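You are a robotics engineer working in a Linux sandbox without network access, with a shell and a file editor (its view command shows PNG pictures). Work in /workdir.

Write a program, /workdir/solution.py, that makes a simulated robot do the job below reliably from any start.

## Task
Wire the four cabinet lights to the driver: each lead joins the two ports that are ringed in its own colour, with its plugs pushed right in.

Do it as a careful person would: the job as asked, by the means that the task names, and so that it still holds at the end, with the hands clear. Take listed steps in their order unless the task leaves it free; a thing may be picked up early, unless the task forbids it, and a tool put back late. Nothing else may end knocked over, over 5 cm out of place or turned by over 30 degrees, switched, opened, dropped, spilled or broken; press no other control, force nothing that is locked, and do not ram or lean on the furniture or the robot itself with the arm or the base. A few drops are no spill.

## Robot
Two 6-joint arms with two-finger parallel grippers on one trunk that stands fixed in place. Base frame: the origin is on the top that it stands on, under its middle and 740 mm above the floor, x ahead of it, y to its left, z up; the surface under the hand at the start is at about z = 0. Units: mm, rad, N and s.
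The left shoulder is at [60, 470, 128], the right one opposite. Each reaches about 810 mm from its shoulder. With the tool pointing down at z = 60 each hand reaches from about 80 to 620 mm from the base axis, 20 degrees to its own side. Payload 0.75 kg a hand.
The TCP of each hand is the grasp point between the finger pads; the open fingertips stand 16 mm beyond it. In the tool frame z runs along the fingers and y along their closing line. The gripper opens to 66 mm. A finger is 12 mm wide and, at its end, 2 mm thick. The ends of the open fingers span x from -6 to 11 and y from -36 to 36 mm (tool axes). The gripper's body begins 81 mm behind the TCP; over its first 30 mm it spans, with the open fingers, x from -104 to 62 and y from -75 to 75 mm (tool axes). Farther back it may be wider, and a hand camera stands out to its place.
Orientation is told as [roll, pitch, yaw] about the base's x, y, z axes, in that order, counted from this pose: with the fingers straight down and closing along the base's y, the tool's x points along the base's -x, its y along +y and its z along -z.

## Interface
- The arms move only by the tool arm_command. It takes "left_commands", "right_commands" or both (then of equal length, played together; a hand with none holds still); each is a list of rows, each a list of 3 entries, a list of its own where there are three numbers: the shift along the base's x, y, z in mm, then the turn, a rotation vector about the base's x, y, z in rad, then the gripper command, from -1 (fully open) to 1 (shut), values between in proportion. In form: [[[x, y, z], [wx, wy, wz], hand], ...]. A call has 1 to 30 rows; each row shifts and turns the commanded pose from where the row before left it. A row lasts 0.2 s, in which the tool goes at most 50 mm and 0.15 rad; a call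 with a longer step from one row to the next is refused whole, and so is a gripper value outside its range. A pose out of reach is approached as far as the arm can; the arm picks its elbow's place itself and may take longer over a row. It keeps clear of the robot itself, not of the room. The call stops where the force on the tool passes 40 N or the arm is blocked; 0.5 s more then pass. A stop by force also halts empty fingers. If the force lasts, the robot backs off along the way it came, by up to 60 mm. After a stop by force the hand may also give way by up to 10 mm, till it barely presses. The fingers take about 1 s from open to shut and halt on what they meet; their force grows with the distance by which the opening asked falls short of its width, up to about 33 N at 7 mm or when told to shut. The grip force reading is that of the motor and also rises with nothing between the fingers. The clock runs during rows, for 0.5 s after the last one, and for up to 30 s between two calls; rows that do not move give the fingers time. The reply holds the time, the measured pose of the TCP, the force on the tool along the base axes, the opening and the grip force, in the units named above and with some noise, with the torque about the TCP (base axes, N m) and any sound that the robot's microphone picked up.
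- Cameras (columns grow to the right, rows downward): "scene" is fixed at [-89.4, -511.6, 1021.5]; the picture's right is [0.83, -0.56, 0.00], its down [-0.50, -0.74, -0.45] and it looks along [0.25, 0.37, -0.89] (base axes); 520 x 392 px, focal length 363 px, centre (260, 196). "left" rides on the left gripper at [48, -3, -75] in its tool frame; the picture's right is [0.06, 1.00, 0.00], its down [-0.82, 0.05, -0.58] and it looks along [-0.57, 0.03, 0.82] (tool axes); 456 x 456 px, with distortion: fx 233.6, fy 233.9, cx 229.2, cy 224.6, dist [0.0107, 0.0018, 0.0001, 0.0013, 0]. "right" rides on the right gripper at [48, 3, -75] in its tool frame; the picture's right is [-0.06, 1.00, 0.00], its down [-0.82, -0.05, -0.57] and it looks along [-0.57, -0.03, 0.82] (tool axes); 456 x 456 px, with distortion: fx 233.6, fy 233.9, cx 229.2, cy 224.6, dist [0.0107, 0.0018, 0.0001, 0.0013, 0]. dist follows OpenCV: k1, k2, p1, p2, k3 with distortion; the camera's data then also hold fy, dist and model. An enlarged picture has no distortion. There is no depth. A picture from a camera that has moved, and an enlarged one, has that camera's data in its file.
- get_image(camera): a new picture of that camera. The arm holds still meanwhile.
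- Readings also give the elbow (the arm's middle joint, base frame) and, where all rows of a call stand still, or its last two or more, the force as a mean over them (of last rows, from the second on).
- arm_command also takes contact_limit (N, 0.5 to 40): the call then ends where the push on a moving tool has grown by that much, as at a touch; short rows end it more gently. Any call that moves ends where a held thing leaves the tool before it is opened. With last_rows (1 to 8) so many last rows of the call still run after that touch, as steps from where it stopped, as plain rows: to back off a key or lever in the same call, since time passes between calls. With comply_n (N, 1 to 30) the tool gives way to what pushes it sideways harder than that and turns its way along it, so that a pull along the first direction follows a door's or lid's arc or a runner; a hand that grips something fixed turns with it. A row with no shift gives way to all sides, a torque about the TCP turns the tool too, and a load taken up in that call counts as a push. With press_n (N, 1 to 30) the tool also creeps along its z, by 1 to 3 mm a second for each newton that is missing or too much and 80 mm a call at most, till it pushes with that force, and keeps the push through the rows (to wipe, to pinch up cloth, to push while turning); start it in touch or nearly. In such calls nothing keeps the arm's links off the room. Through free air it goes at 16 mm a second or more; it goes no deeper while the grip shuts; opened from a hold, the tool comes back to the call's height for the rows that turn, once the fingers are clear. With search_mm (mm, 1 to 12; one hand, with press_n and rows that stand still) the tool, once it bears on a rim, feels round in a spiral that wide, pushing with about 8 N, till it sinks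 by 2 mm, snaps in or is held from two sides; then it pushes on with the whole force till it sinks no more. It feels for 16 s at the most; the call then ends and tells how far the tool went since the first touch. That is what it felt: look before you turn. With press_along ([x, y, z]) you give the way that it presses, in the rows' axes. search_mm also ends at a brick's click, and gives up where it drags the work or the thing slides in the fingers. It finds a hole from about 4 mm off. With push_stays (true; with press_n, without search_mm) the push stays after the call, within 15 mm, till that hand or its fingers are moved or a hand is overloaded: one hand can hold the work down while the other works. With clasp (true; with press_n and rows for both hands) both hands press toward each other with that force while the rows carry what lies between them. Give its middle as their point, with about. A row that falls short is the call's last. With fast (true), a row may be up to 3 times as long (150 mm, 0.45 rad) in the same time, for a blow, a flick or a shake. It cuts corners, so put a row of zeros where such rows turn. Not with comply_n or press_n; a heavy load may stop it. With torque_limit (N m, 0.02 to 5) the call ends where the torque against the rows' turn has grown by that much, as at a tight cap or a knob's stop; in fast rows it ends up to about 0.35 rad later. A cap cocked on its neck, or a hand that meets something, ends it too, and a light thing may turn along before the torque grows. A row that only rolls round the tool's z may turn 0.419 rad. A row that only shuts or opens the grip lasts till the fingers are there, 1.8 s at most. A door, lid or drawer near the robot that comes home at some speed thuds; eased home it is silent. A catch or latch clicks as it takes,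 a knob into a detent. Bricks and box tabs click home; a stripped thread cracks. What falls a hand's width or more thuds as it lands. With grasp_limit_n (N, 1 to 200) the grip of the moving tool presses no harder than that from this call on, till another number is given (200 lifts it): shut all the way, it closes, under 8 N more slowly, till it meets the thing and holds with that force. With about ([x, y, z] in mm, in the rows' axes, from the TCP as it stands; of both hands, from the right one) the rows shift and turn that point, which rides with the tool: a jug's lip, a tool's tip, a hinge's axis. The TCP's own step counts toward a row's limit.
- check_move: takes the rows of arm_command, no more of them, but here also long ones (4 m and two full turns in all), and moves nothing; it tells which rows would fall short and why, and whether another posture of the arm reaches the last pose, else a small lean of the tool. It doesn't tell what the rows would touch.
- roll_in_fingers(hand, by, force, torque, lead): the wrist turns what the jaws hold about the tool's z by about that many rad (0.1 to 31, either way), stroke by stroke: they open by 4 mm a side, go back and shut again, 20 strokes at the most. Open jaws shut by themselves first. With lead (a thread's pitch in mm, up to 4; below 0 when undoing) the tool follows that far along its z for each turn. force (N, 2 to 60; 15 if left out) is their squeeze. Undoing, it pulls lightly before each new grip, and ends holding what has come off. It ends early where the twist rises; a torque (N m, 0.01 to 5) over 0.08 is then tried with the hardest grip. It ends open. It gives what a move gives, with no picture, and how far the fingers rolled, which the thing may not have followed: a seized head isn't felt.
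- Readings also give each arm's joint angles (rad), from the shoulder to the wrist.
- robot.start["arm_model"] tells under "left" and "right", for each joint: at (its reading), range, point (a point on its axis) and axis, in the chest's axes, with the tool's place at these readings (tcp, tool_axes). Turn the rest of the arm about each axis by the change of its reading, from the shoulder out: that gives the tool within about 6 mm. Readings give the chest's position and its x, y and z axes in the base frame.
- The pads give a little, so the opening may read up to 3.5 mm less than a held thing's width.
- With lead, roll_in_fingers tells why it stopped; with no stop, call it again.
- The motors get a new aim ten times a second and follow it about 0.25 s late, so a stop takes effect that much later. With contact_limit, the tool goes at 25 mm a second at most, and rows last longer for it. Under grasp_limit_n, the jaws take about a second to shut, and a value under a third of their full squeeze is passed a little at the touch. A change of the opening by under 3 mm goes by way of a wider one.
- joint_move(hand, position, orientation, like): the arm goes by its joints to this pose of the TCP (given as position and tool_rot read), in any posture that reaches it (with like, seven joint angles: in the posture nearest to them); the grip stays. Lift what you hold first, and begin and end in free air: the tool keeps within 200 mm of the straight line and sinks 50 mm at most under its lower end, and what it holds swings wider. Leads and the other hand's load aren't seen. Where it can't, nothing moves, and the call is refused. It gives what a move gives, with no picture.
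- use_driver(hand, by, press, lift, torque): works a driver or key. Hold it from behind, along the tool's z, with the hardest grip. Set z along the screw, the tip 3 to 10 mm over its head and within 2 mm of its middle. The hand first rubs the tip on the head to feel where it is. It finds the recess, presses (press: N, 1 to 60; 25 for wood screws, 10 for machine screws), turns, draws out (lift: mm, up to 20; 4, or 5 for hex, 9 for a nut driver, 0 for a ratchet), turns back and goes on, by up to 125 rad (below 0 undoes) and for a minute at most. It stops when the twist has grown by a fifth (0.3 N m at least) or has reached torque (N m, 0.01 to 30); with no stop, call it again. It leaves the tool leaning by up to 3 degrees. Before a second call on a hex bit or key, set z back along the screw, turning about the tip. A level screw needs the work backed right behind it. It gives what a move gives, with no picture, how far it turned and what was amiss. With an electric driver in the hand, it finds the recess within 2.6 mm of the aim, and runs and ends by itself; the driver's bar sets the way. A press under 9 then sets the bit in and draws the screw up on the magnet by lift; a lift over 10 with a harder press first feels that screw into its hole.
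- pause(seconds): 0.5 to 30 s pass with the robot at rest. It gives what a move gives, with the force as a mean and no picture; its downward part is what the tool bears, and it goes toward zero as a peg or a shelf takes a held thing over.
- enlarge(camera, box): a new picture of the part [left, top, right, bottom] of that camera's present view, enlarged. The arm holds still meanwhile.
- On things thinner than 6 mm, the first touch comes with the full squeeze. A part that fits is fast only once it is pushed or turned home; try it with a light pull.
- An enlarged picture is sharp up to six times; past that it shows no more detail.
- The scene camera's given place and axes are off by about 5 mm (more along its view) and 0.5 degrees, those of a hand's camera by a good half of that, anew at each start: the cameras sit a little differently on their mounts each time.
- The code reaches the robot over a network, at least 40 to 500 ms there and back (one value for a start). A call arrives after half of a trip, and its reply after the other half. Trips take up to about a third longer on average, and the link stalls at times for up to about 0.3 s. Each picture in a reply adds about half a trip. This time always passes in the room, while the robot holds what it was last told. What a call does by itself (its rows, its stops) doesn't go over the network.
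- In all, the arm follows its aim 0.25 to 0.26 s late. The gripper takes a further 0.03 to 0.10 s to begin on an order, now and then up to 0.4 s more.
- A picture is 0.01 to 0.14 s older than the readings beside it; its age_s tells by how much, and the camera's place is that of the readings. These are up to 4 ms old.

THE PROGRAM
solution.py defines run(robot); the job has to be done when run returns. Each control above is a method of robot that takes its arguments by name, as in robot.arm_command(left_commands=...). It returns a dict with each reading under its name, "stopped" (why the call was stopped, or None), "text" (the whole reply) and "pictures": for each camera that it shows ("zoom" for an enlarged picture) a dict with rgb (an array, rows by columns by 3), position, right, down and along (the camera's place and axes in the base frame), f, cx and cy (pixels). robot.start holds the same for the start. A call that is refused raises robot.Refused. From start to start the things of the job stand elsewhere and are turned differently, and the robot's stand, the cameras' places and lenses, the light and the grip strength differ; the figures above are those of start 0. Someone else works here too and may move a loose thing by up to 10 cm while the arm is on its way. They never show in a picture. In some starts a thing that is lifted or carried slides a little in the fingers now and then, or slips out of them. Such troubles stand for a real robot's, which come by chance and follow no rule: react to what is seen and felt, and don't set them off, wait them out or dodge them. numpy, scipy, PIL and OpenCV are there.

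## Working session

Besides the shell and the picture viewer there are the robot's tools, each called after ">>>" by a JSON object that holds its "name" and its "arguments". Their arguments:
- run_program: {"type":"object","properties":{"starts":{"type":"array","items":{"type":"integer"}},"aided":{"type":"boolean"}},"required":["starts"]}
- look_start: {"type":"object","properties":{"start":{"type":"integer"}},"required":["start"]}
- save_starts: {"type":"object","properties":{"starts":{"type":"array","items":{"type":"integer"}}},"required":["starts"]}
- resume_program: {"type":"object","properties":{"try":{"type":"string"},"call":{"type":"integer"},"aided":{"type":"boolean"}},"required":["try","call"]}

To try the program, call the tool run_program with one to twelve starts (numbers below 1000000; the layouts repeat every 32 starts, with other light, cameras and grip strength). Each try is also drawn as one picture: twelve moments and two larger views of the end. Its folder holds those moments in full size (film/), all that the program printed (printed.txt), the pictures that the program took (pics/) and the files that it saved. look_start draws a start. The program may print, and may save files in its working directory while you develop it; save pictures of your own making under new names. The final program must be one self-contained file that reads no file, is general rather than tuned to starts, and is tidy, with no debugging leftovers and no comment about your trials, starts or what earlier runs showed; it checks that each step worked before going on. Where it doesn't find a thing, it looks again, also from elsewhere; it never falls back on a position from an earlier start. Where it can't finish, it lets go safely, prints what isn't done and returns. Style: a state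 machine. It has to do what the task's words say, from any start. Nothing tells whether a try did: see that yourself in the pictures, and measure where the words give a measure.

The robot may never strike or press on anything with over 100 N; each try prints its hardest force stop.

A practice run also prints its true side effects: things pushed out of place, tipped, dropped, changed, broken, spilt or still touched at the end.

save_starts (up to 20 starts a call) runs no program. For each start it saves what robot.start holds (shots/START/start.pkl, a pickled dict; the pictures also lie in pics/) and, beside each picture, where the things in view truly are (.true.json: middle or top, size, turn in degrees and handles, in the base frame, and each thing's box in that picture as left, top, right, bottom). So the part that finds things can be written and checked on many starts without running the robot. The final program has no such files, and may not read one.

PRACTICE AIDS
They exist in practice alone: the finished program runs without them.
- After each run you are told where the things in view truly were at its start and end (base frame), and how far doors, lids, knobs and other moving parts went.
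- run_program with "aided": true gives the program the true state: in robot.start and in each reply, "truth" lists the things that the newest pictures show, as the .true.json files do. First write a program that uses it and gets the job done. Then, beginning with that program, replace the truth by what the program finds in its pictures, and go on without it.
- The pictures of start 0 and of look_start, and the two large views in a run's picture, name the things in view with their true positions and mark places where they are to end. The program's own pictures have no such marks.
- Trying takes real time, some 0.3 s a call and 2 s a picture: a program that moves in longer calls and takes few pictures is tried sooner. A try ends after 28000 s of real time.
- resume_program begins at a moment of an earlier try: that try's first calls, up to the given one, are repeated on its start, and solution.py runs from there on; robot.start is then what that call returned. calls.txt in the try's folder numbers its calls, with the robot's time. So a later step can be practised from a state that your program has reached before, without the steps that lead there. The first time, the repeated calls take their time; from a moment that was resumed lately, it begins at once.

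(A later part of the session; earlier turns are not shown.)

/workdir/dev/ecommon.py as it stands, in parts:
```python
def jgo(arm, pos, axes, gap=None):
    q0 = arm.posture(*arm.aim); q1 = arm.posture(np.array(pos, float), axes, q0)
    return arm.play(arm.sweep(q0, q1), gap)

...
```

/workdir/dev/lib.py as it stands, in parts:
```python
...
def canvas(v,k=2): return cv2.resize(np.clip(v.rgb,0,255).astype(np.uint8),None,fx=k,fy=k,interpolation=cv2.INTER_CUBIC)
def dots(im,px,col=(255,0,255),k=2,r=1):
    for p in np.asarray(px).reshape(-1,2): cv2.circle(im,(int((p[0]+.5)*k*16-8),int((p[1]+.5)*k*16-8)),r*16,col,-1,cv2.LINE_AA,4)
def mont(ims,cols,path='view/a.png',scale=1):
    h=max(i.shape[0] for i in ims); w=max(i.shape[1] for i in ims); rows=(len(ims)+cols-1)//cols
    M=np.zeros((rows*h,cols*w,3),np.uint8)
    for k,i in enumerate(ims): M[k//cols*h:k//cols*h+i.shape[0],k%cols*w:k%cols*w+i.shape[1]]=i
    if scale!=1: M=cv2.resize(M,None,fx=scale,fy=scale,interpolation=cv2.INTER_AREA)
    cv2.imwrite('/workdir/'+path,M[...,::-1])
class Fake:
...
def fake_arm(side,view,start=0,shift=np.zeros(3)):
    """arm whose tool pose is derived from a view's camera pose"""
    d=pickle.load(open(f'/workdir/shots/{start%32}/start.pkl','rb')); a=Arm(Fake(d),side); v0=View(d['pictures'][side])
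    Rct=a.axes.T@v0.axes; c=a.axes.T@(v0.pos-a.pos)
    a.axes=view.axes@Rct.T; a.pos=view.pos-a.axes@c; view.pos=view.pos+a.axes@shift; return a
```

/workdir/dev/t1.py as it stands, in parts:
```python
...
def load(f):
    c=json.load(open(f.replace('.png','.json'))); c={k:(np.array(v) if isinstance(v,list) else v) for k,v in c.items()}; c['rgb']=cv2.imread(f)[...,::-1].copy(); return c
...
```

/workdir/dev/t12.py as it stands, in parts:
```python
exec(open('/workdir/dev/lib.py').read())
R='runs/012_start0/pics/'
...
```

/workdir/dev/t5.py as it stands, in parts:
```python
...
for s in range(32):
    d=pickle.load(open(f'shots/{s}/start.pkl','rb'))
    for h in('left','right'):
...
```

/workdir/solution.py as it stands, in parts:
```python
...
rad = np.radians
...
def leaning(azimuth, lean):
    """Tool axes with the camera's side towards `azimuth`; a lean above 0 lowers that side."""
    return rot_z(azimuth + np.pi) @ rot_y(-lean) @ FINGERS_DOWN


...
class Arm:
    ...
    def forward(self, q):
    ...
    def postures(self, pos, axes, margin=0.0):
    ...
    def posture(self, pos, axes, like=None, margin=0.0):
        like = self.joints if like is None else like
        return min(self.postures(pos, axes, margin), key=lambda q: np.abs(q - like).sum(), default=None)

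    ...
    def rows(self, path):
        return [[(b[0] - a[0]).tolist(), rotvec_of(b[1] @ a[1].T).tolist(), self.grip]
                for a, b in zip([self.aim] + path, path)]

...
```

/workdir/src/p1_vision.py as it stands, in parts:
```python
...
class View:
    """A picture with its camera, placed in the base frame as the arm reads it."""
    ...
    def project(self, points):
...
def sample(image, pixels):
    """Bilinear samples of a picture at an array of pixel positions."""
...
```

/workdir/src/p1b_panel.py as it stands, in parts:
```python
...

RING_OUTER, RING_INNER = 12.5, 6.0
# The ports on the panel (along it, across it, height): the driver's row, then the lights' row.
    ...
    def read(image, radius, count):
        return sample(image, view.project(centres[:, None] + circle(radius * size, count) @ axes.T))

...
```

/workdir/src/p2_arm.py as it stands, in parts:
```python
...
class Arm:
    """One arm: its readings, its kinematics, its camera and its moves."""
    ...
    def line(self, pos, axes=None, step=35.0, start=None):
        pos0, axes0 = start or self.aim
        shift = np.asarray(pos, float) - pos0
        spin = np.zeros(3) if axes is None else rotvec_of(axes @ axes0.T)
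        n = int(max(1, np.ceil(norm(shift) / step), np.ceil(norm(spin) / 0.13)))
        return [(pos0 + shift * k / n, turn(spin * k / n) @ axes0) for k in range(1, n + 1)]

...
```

View /workdir/view/a.png

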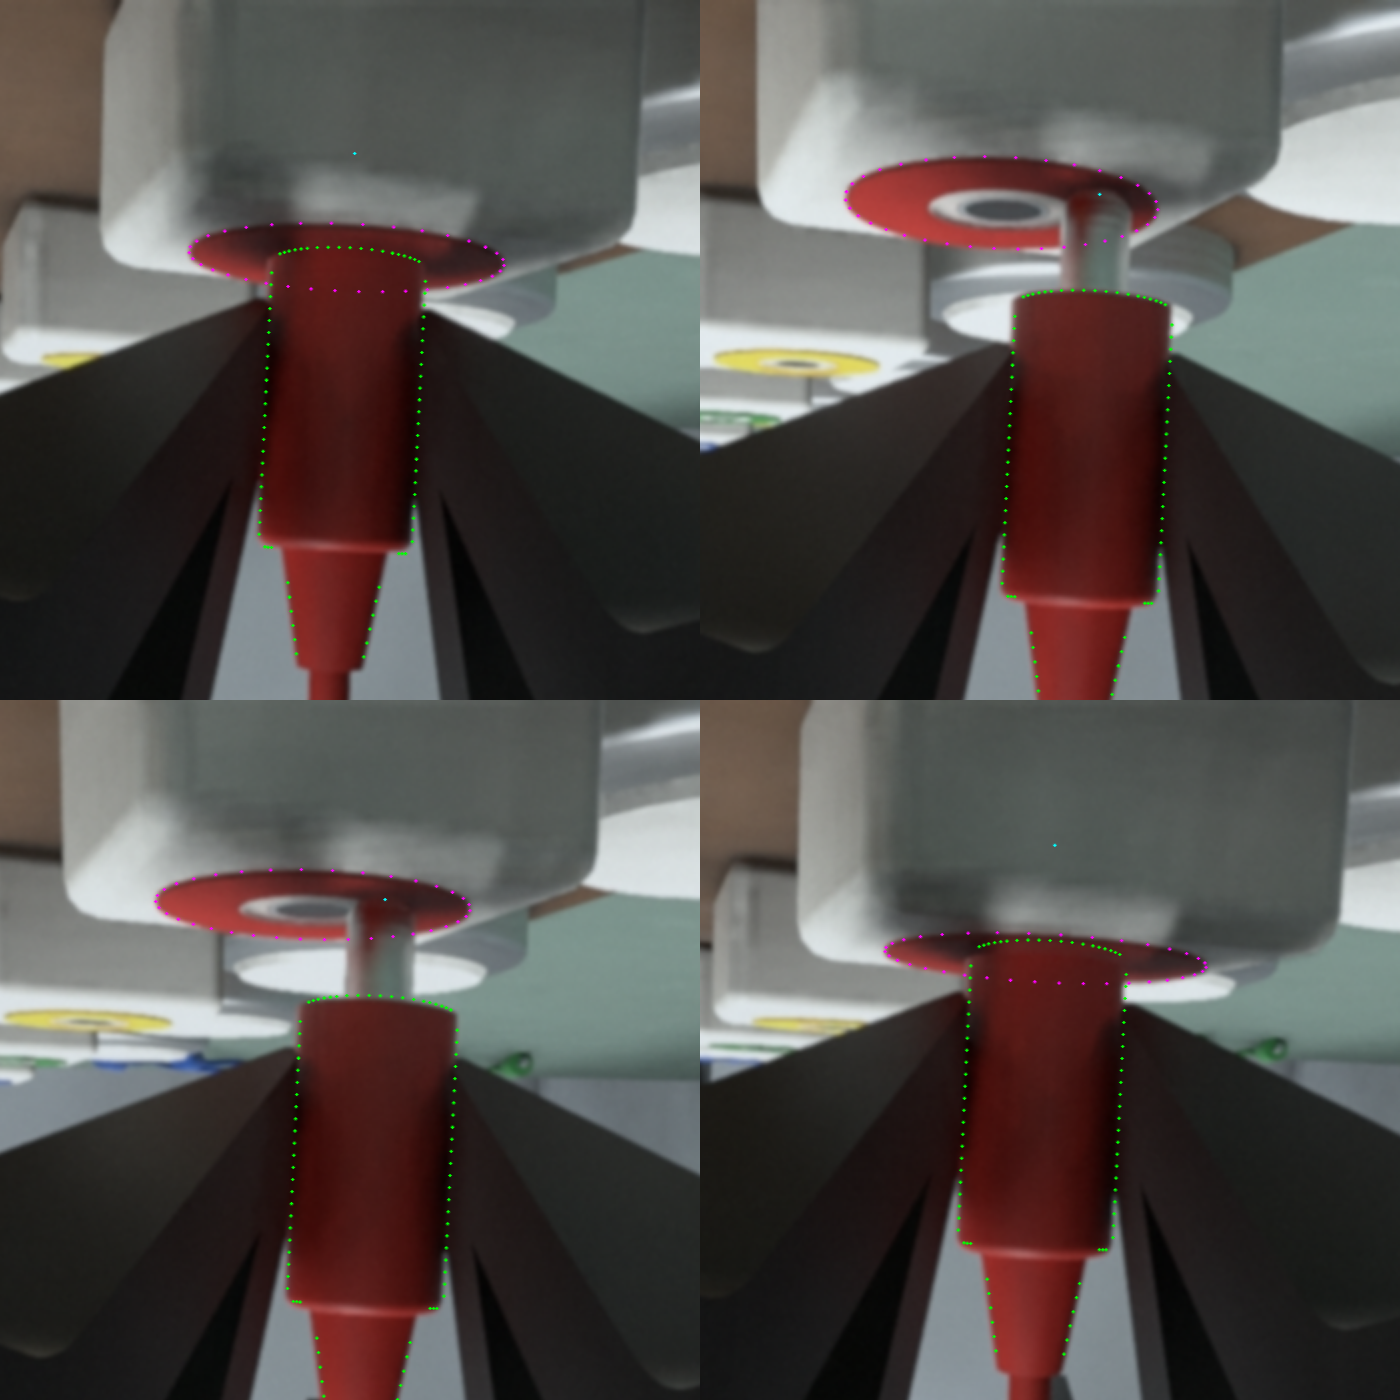

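View /workdir/runs/012_start0/film.png

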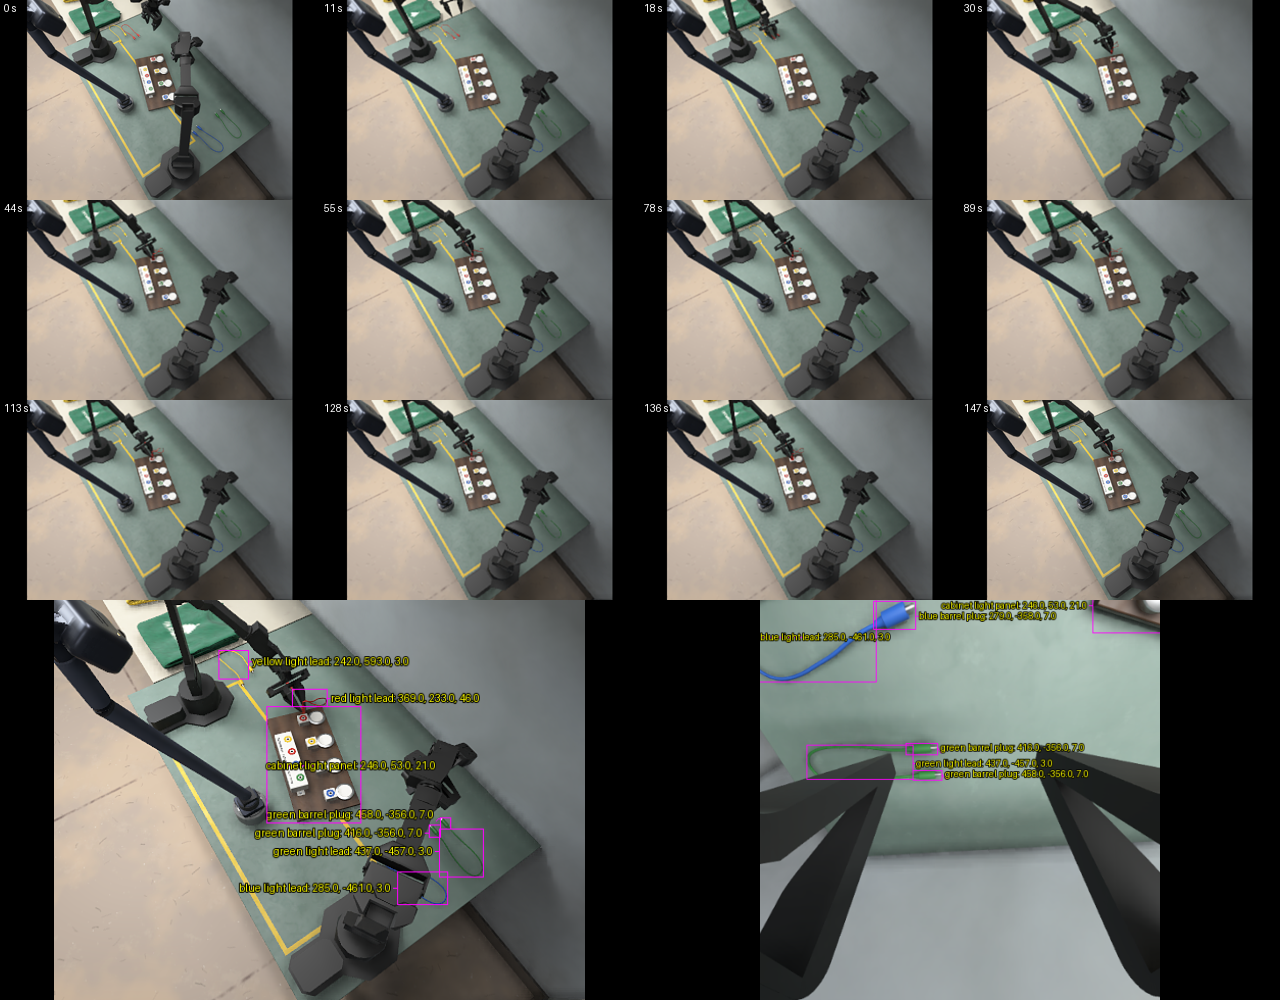

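```bash
cd /workdir && cat > dev/t13.py <<'E'
exec(open('/workdir/dev/lib.py').read())
ims=[]
for s in range(0,32,2):
    d=pickle.load(open(f'shots/{s}/start.pkl','rb')); v=View(d['pictures']['scene'])
    if s==0:
        a=Arm(Fake(d),'left'); print(a.limits, a.shoulder)
    X,Y=np.meshgrid(np.arange(-100,900,3.),np.arange(900,-900,-3.)); P=np.stack([X,Y,0*X],-1)
    im=np.clip(sample(v.rgb,v.project(P)),0,255).astype(np.uint8)
    for x in (600,700,800): cv2.line(im,((x+100)//3,0),((x+100)//3,600),(255,0,255),1)
    for y in (-600,-700,600): cv2.line(im,(0,(900-y)//3),(333,(900-y)//3),(255,0,255),1)
    cv2.putText(im,str(s),(5,20),0,0.6,(255,255,0),2); ims.append(im)
mont(ims,8,scale=0.7)
E
python3 dev/t13.py
```

```text
[[-3.05  3.05]
 [-1.82  1.22]
 [ 0.03  3.11]
 [-3.05  3.05]
 [-1.83  2.2 ]
 [-3.05  3.05]] [ 59.9 469.9 128. ]
```

View /workdir/view/a.png

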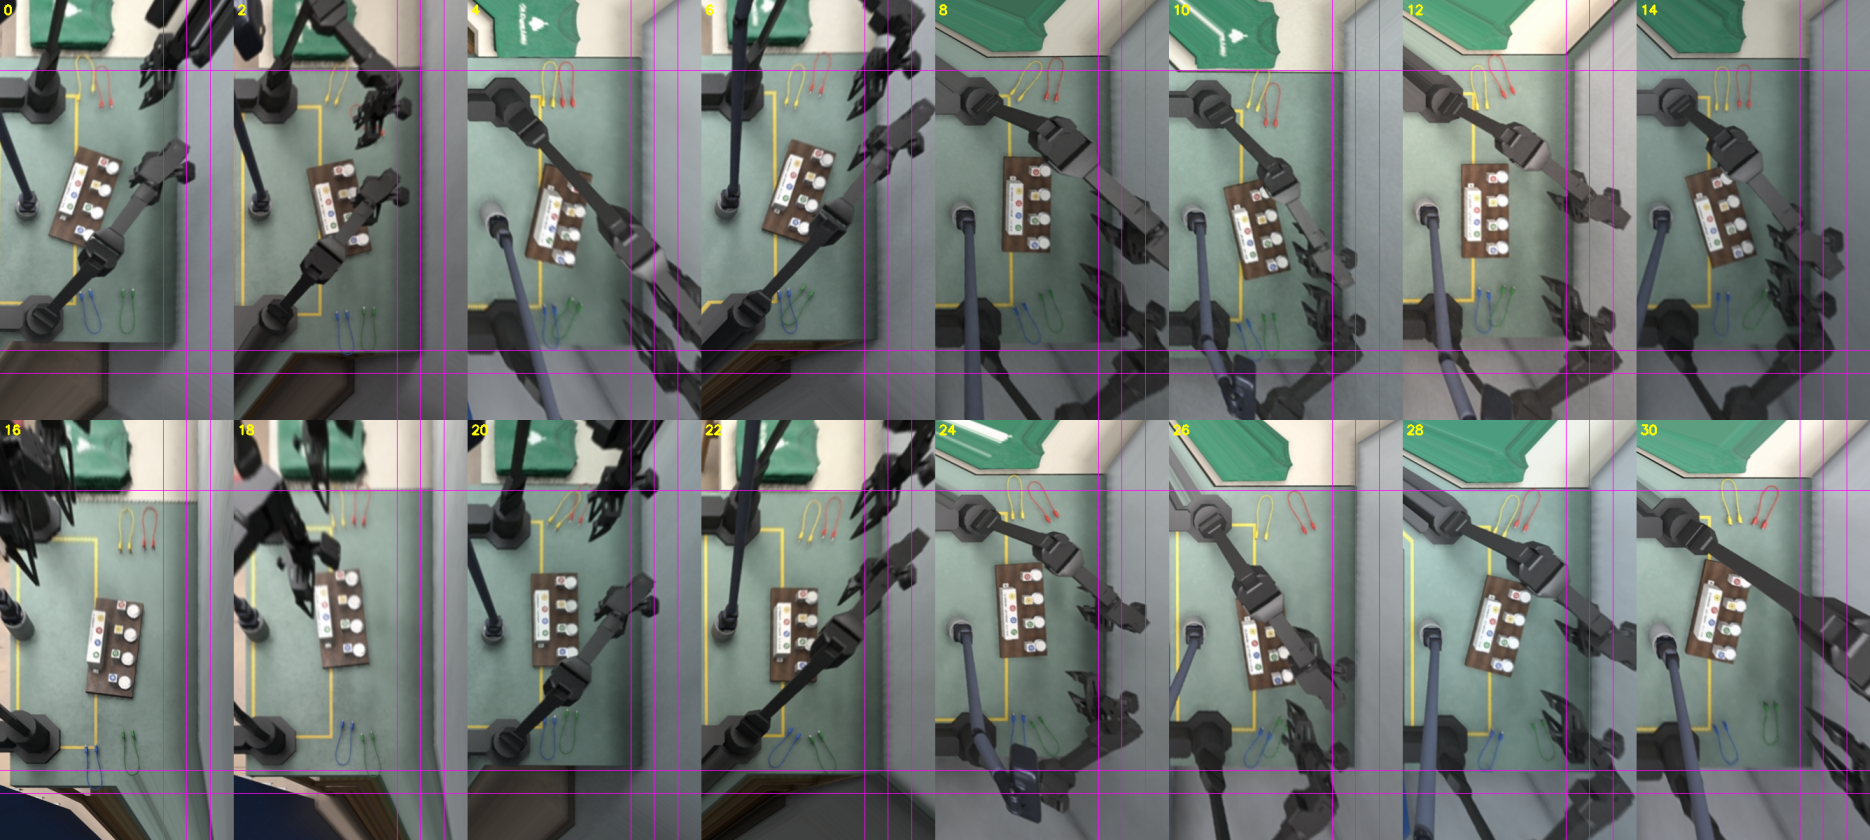

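```bash
cd /workdir && cat > dev/t13.py <<'E'
exec(open('/workdir/dev/lib.py').read())
ims=[]
for s in (0,2,6,12,16,18,20,22):
    d=pickle.load(open(f'shots/{s}/start.pkl','rb')); v=View(d['pictures']['scene'])
    im=canvas(v,1)
    for y,c in ((-700,(255,0,0)),(-800,(0,255,0)),(-900,(0,0,255)),(-1000,(255,255,0))):
        P=np.array([[x,y,-740] for x in range(-600,800,40)],float); dots(im,v.project(P),c,k=1)
    for x,c in ((700,(255,0,255)),(800,(0,255,255))):
        P=np.array([[x,y,-740] for y in range(-1000,-600,30)],float); dots(im,v.project(P),c,k=1)
    cv2.putText(im,str(s),(5,20),0,0.6,(255,255,0),2); ims.append(im)
mont(ims,3)
E
python3 dev/t13.py
```

```text
(no output)
```

View /workdir/view/a.png

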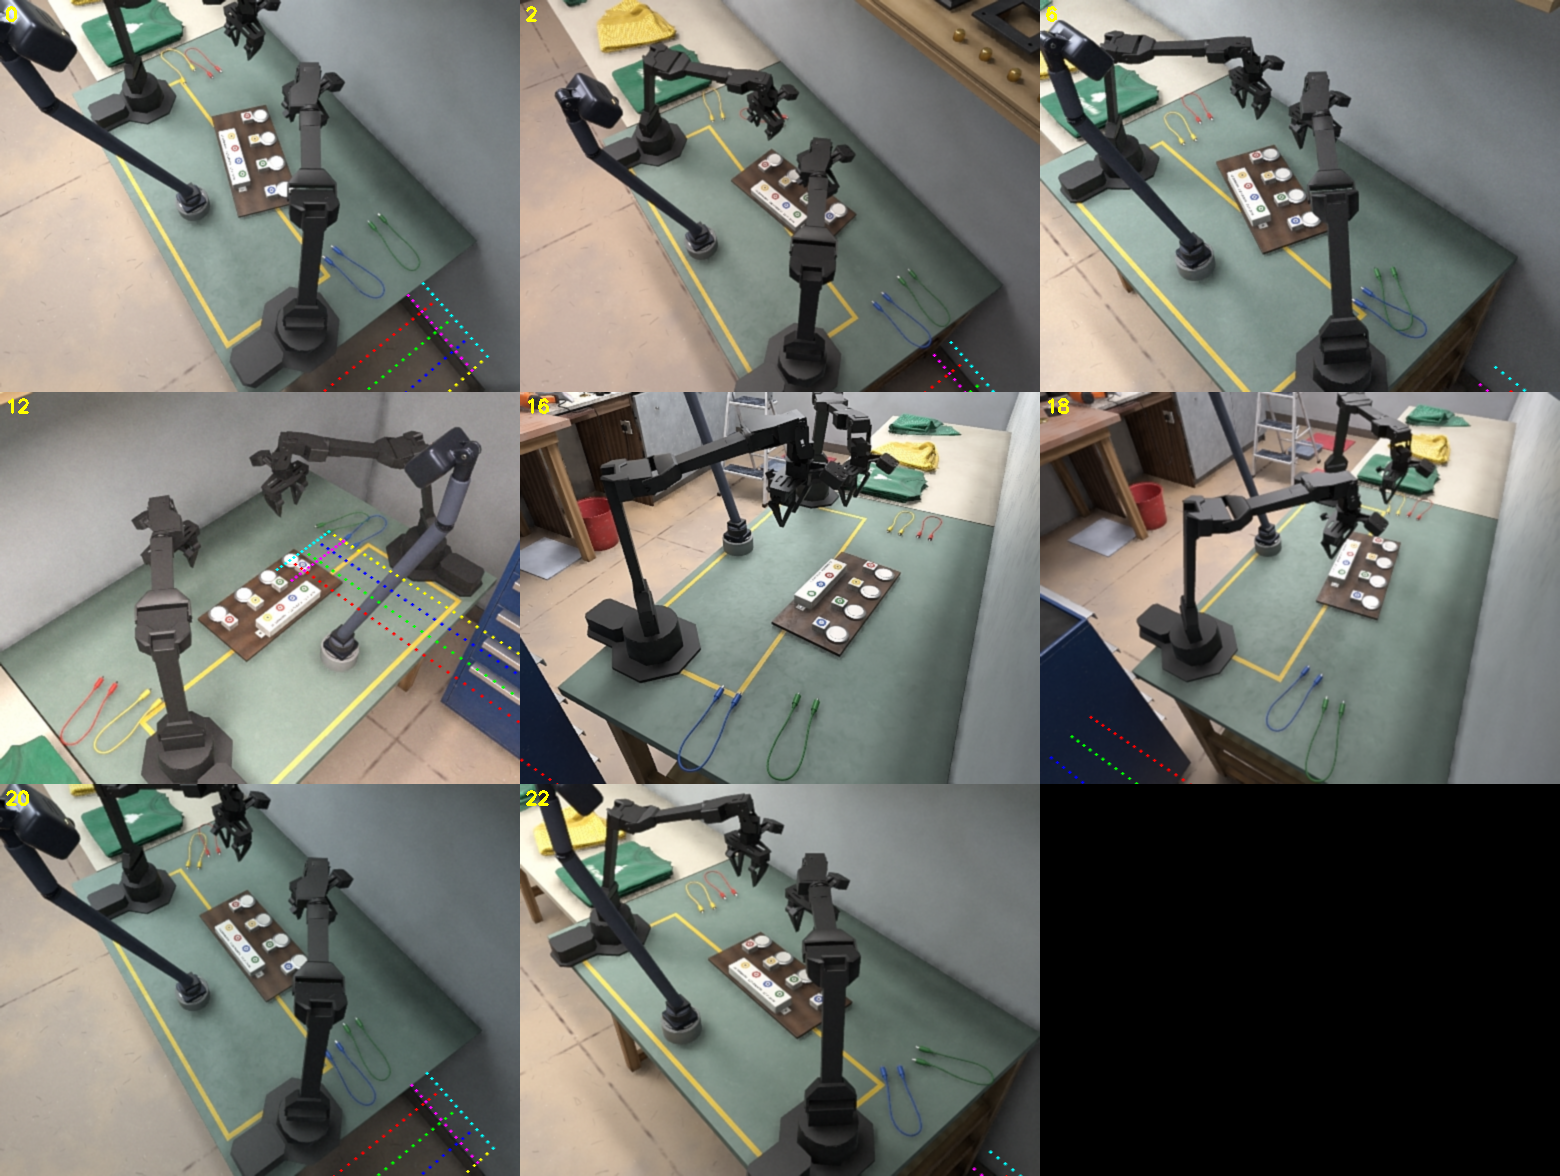

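```bash
cd /workdir && sed -i 's/RING_OUTER, RING_INNER = 12.5, 6.0/RING_OUTER, RING_INNER = 13.0, 6.1/' src/p1b_panel.py && cat > dev/e5.py <<'E'

def run(robot):
    arm = Arm(robot, 'left'); other = Arm(robot, 'right')
    jgo(other, [350, -300, 200], leaning(np.pi, 0))
    jgo(arm, [350, 350, 150], leaning(rad(-90), rad(-20)))
    arm.aim = (arm.pos, arm.axes); first = 0
    print(arm.reply.keys())
    def ok(pos, axes):
        q0 = arm.posture(*arm.aim); qs = [q for q in arm.postures(np.array(pos, float), axes) if q[4] > 0]
        if not qs: return 'noik'
        path = [arm.forward(q0 + (qs[0] - q0) * k / 12) for k in range(1, 13)]
        r = robot.check_move(left_commands=arm.rows(path))
        nonlocal first
        if first < 3 and ('short' in r['text'] or first == 0): print({k: v for k, v in r.items() if k != 'pictures'}); first += 1
        return 'body' if 'body' in r['text'] else 'short' if 'short by' in r['text'] else 'ok'
    for az, lean in ((-90, -38), (-120, -38), (-60, -38), (-90, -15), (90, 0), (-90, 0), (90, -38), (180, -38), (0, -38)):
        print(az, lean, [(x, ok([x, 470, 14], leaning(rad(az), rad(lean)))) for x in (180, 200, 220, 240, 260, 300)])
    for az in (90, 120, 150, 180):
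        print('ins', az, [(x, ok([x, 30, 55], leaning(rad(az), rad(52)))) for x in (160, 190, 220, 260, 300)])
E
cat src/p*.py dev/ecommon.py dev/e5.py > solution.py
```

```text
(no output)
```

>>> {"name": "run_program", "arguments": {"starts": [0], "aided": true}}

```text
start 0: the program ran to its end; ended at 24 s after 70 calls; force stops 0; side effects: none; picture: runs/014_start0/film.png
truly, at the start (base frame, mm): red light lead middle [321.0, 550.0, 3.0]; red barrel plug middle [315.0, 446.0, 7.0], turned -53.0 degrees; red barrel plug middle [356.0, 454.0, 7.0], turned -165.0 degrees; yellow light lead middle [242.0, 593.0, 3.0]; yellow barrel plug middle [217.0, 475.0, 6.0], turned -10.0 degrees; yellow barrel plug middle [278.0, 514.0, 6.0], turned 179.0 degrees; green light lead middle [437.0, -457.0, 3.0]; green barrel plug middle [416.0, -356.0, 7.0], turned -170.0 degrees; green barrel plug middle [458.0, -356.0, 7.0], turned -27.0 degrees; blue light lead middle [285.0, -461.0, 3.0]; blue barrel plug middle [239.0, -369.0, 7.0], turned -29.0 degrees; blue barrel plug middle [279.0, -358.0, 7.0], turned 3.0 degrees; cabinet light panel middle [251.0, 49.0, 21.0], turned -108.0 degrees
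truly, at the end (base frame, mm): red light lead middle [321.0, 550.0, 3.0]; red barrel plug middle [315.0, 446.0, 7.0], turned -53.0 degrees; red barrel plug middle [356.0, 454.0, 7.0], turned -165.0 degrees; yellow light lead middle [242.0, 593.0, 3.0]; yellow barrel plug middle [217.0, 475.0, 6.0], turned -10.0 degrees; yellow barrel plug middle [278.0, 514.0, 6.0], turned 179.0 degrees; green light lead middle [437.0, -457.0, 3.0]; green barrel plug middle [416.0, -356.0, 7.0], turned -170.0 degrees; green barrel plug middle [458.0, -356.0, 7.0], turned -27.0 degrees; blue light lead middle [285.0, -461.0, 3.0]; blue barrel plug middle [279.0, -358.0, 7.0], turned 3.0 degrees; cabinet light panel middle [251.0, 49.0, 21.0], turned -108.0 degrees
, {'name': 'yellow barrel plug', 'centre': [217.0, 475.0, 6.0], 'size': [13.0, 13.0, 44.0], 'yaw': -10.0, 'tilt': 90, 'foot_top_z': [-1.0, 14.0]}, {'name': 'yellow barrel plug', 'centre': [278.0, 514.0, 6.0], 'size': [13.0, 13.0, 44.0], 'yaw': 179.0, 'tilt': 90, 'foot_top_z': [-1.0, 13.0]}, {'name': 'green light lead', 'centre': [437.0, -457.0, 3.0], 'corners': [[416.0, -377.0, 6.0], [418.0, -519.0, 2.0], [456.0, -517.0, 2.0], [458.0, -377.0, 6.0]], 'top_z': 7.0}, {'name': 'green barrel plug', 'centre': [416.0, -356.0, 7.0], 'size': [13.0, 13.0, 44.0], 'yaw': -170.0, 'tilt': 90, 'foot_top_z': [0.0, 13.0]}, {'name': 'green barrel plug', 'centre': [458.0, -356.0, 7.0], 'size': [13.0, 13.0, 44.0], 'yaw': -27.0, 'tilt': 90, 'foot_top_z': [0.0, 13.0]}, {'name': 'blue light lead', 'centre': [285.0, -461.0, 3.0], 'corners': [[244.0, -389.0, 6.0], [283.0, -523.0, 2.0], [320.0, -516.0, 2.0], [285.0, -378.0, 6.0]], 'top_z': 7.0}, {'name': 'blue barrel plug', 'centre': [239.0, -369.0, 7.0], 'size': [13.0, 13.0, 44.0], 'yaw': -29.0, 'tilt':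 90, 'foot_top_z': [0.0, 13.0]}, {'name': 'blue barrel plug', 'centre': [279.0, -358.0, 7.0], 'size': [13.0, 13.0, 44.0], 'yaw': 3.0, 'tilt': 90, 'foot_top_z': [0.0, 13.0]}, {'name': 'cabinet light panel', 'centre': [251.0, 49.0, 21.0], 'size': [400.0, 200.0, 42.0], 'yaw': -108.0, 'tilt': 0, 'foot_top_z': [0.0, 42.0]}]}
-90 -38 [(180, 'body'), (200, 'body'), (220, 'body'), (240, 'body'), (260, 'ok'), (300, 'ok')]
-120 -38 [(180, 'body'), (200, 'body'), (220, 'ok'), (240, 'ok'), (260, 'ok'), (300, 'ok')]
-60 -38 [(180, 'body'), (200, 'body'), (220, 'body'), (240, 'body'), (260, 'body'), (300, 'ok')]
-90 -15 [(180, 'body'), (200, 'body'), (220, 'body'), (240, 'body'), (260, 'ok'), (300, 'ok')]
90 0 [(180, 'body'), (200, 'body'), (220, 'body'), (240, 'ok'), (260, 'ok'), (300, 'ok')]
-90 0 [(180, 'body'), (200, 'body'), (220, 'body'), (240, 'ok'), (260, 'ok'), (300, 'ok')]
90 -38 [(180, 'body'), (200, 'body'), (220, 'body'), (240, 'ok'), (260, 'ok'), (300, 'ok')]
180 -38 [(180, 'ok'), (200, 'ok'), (220, 'ok'), (240, 'ok'), (260, 'ok'), (300, 'ok')]
0 -38 [(180, 'noik'), (200, 'noik'), (220, 'noik'), (240, 'noik'), (260, 'noik'), (300, 'noik')]
ins 90 [(160, 'ok'), (190, 'ok'), (220, 'ok'), (260, 'ok'), (300, 'ok')]
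ins 120 [(160, 'ok'), (190, 'ok'), (220, 'ok'), (260, 'ok'), (300, 'short')]
ins 150 [(160, 'ok'), (190, 'ok'), (220, 'ok'), (260, 'ok'), (300, 'ok')]
ins 180 [(160, 'ok'), (190, 'ok'), (220, 'ok'), (260, 'ok'), (300, 'ok')]
```

```bash
cd /workdir && cat $(ls -d runs/* | tail -1)/printed.txt | cut -c1-900 | head -8
```

```text
   r t2 p [ 351.7 -299.6  204. ] lag [1.7 0.4 4. ] F [7.5 5.1 2.7] gap 66.1 0.0 dq [ -6   6 -21   8  18  -5]   
   l t6 p [348.4 349.2 149.6] lag [-1.6 -0.8 -0.4] F [ 8.  -2.   0.2] gap 66.1 0.0 dq [ 17   4  -8 -26  11  22]   
dict_keys(['stopped', 'text', 'clock', 'left_position', 'left_tool_rot', 'left_force', 'left_ft_torque', 'left_finger_gap', 'left_grasp_force', 'left_joint angles', 'left_elbow', 'right_position', 'right_tool_rot', 'right_force', 'right_ft_torque', 'right_finger_gap', 'right_grasp_force', 'right_joint angles', 'right_elbow', "left joints allow a turn about the tool's z of", 'chest position', 'chest axes', 'truth', 'pictures'])
{'stopped': None, 'text': "left hand would fall short: row 10, 11, 12 (row 10: the arm would meet the robot's body; short by 16.0 mm and 0.035 rad; no clear posture reaches the last pose from here)", 'left hand would fall short': "row 10, 11, 12 (row 10: the arm would meet the robot's body; short by 16.0 mm and 0.035 rad; no clear posture reaches the last pose from here)", 'truth': [{'name': 'red light lead', 'centre': [321.0, 550.0, 3.0], 'corners': [[295.0, 609.0, 2.0], [314.0, 467.0, 6.0], [352.0, 474.0, 6.0], [333.0, 611.0, 2.0]], 'top_z': 7.0}, {'name': 'red barrel plug', 'centre': [315.0, 446.0, 7.0], 'size': [13.0, 13.0, 44.0], 'yaw': -53.0, 'tilt': 90, 'foot_top_z': [0.0, 13.0]}, {'name': 'red barrel plug', 'centre': [356.0, 454.0, 7.0], 'size': [13.0, 13.0, 44.0], 'yaw': -165.0, 'tilt': 90,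 'foot_top_z': [0.0, 13.0]}, {'name': 'yellow light lead', 'centre': [242.0, 593.0, 3.0], 
{'stopped': None, 'text': "left hand would fall short: row 11, 12 (row 11: the arm would meet the robot's body; short by 16.0 mm and 0.035 rad; no clear posture reaches the last pose from here)", 'left hand would fall short': "row 11, 12 (row 11: the arm would meet the robot's body; short by 16.0 mm and 0.035 rad; no clear posture reaches the last pose from here)", 'truth': [{'name': 'red light lead', 'centre': [321.0, 550.0, 3.0], 'corners': [[295.0, 609.0, 2.0], [314.0, 467.0, 6.0], [352.0, 474.0, 6.0], [333.0, 611.0, 2.0]], 'top_z': 7.0}, {'name': 'red barrel plug', 'centre': [315.0, 446.0, 7.0], 'size': [13.0, 13.0, 44.0], 'yaw': -53.0, 'tilt': 90, 'foot_top_z': [0.0, 13.0]}, {'name': 'red barrel plug', 'centre': [356.0, 454.0, 7.0], 'size': [13.0, 13.0, 44.0], 'yaw': -165.0, 'tilt': 90, 'foot_top_z': [0.0, 13.0]}, {'name': 'yellow light lead', 'centre': [242.0, 593.0, 3.0], 'corners
{'stopped': None, 'text': "left hand would fall short: row 11, 12 (row 11: the arm would meet the robot's body; short by 7.0 mm and 0.017 rad; no clear posture reaches the last pose from here; it does with the tool turned by [0.0, 0.209, -0.157] rad about the base axes)", 'left hand would fall short': "row 11, 12 (row 11: the arm would meet the robot's body; short by 7.0 mm and 0.017 rad; no clear posture reaches the last pose from here; it does with the tool turned by [0.0, 0.209, -0.157] rad about the base axes)", 'truth': [{'name': 'red light lead', 'centre': [321.0, 550.0, 3.0], 'corners': [[295.0, 609.0, 2.0], [314.0, 467.0, 6.0], [352.0, 474.0, 6.0], [333.0, 611.0, 2.0]], 'top_z': 7.0}, {'name': 'red barrel plug', 'centre': [315.0, 446.0, 7.0], 'size': [13.0, 13.0, 44.0], 'yaw': -53.0, 'tilt':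 90, 'foot_top_z': [0.0, 13.0]}, {'name': 'red barrel plug', 'centre': [356.0, 454.0, 7.0]
-90 -38 [(180, 'body'), (200, 'body'), (220, 'body'), (240, 'body'), (260, 'ok'), (300, 'ok')]
-120 -38 [(180, 'body'), (200, 'body'), (220, 'ok'), (240, 'ok'), (260, 'ok'), (300, 'ok')]
```

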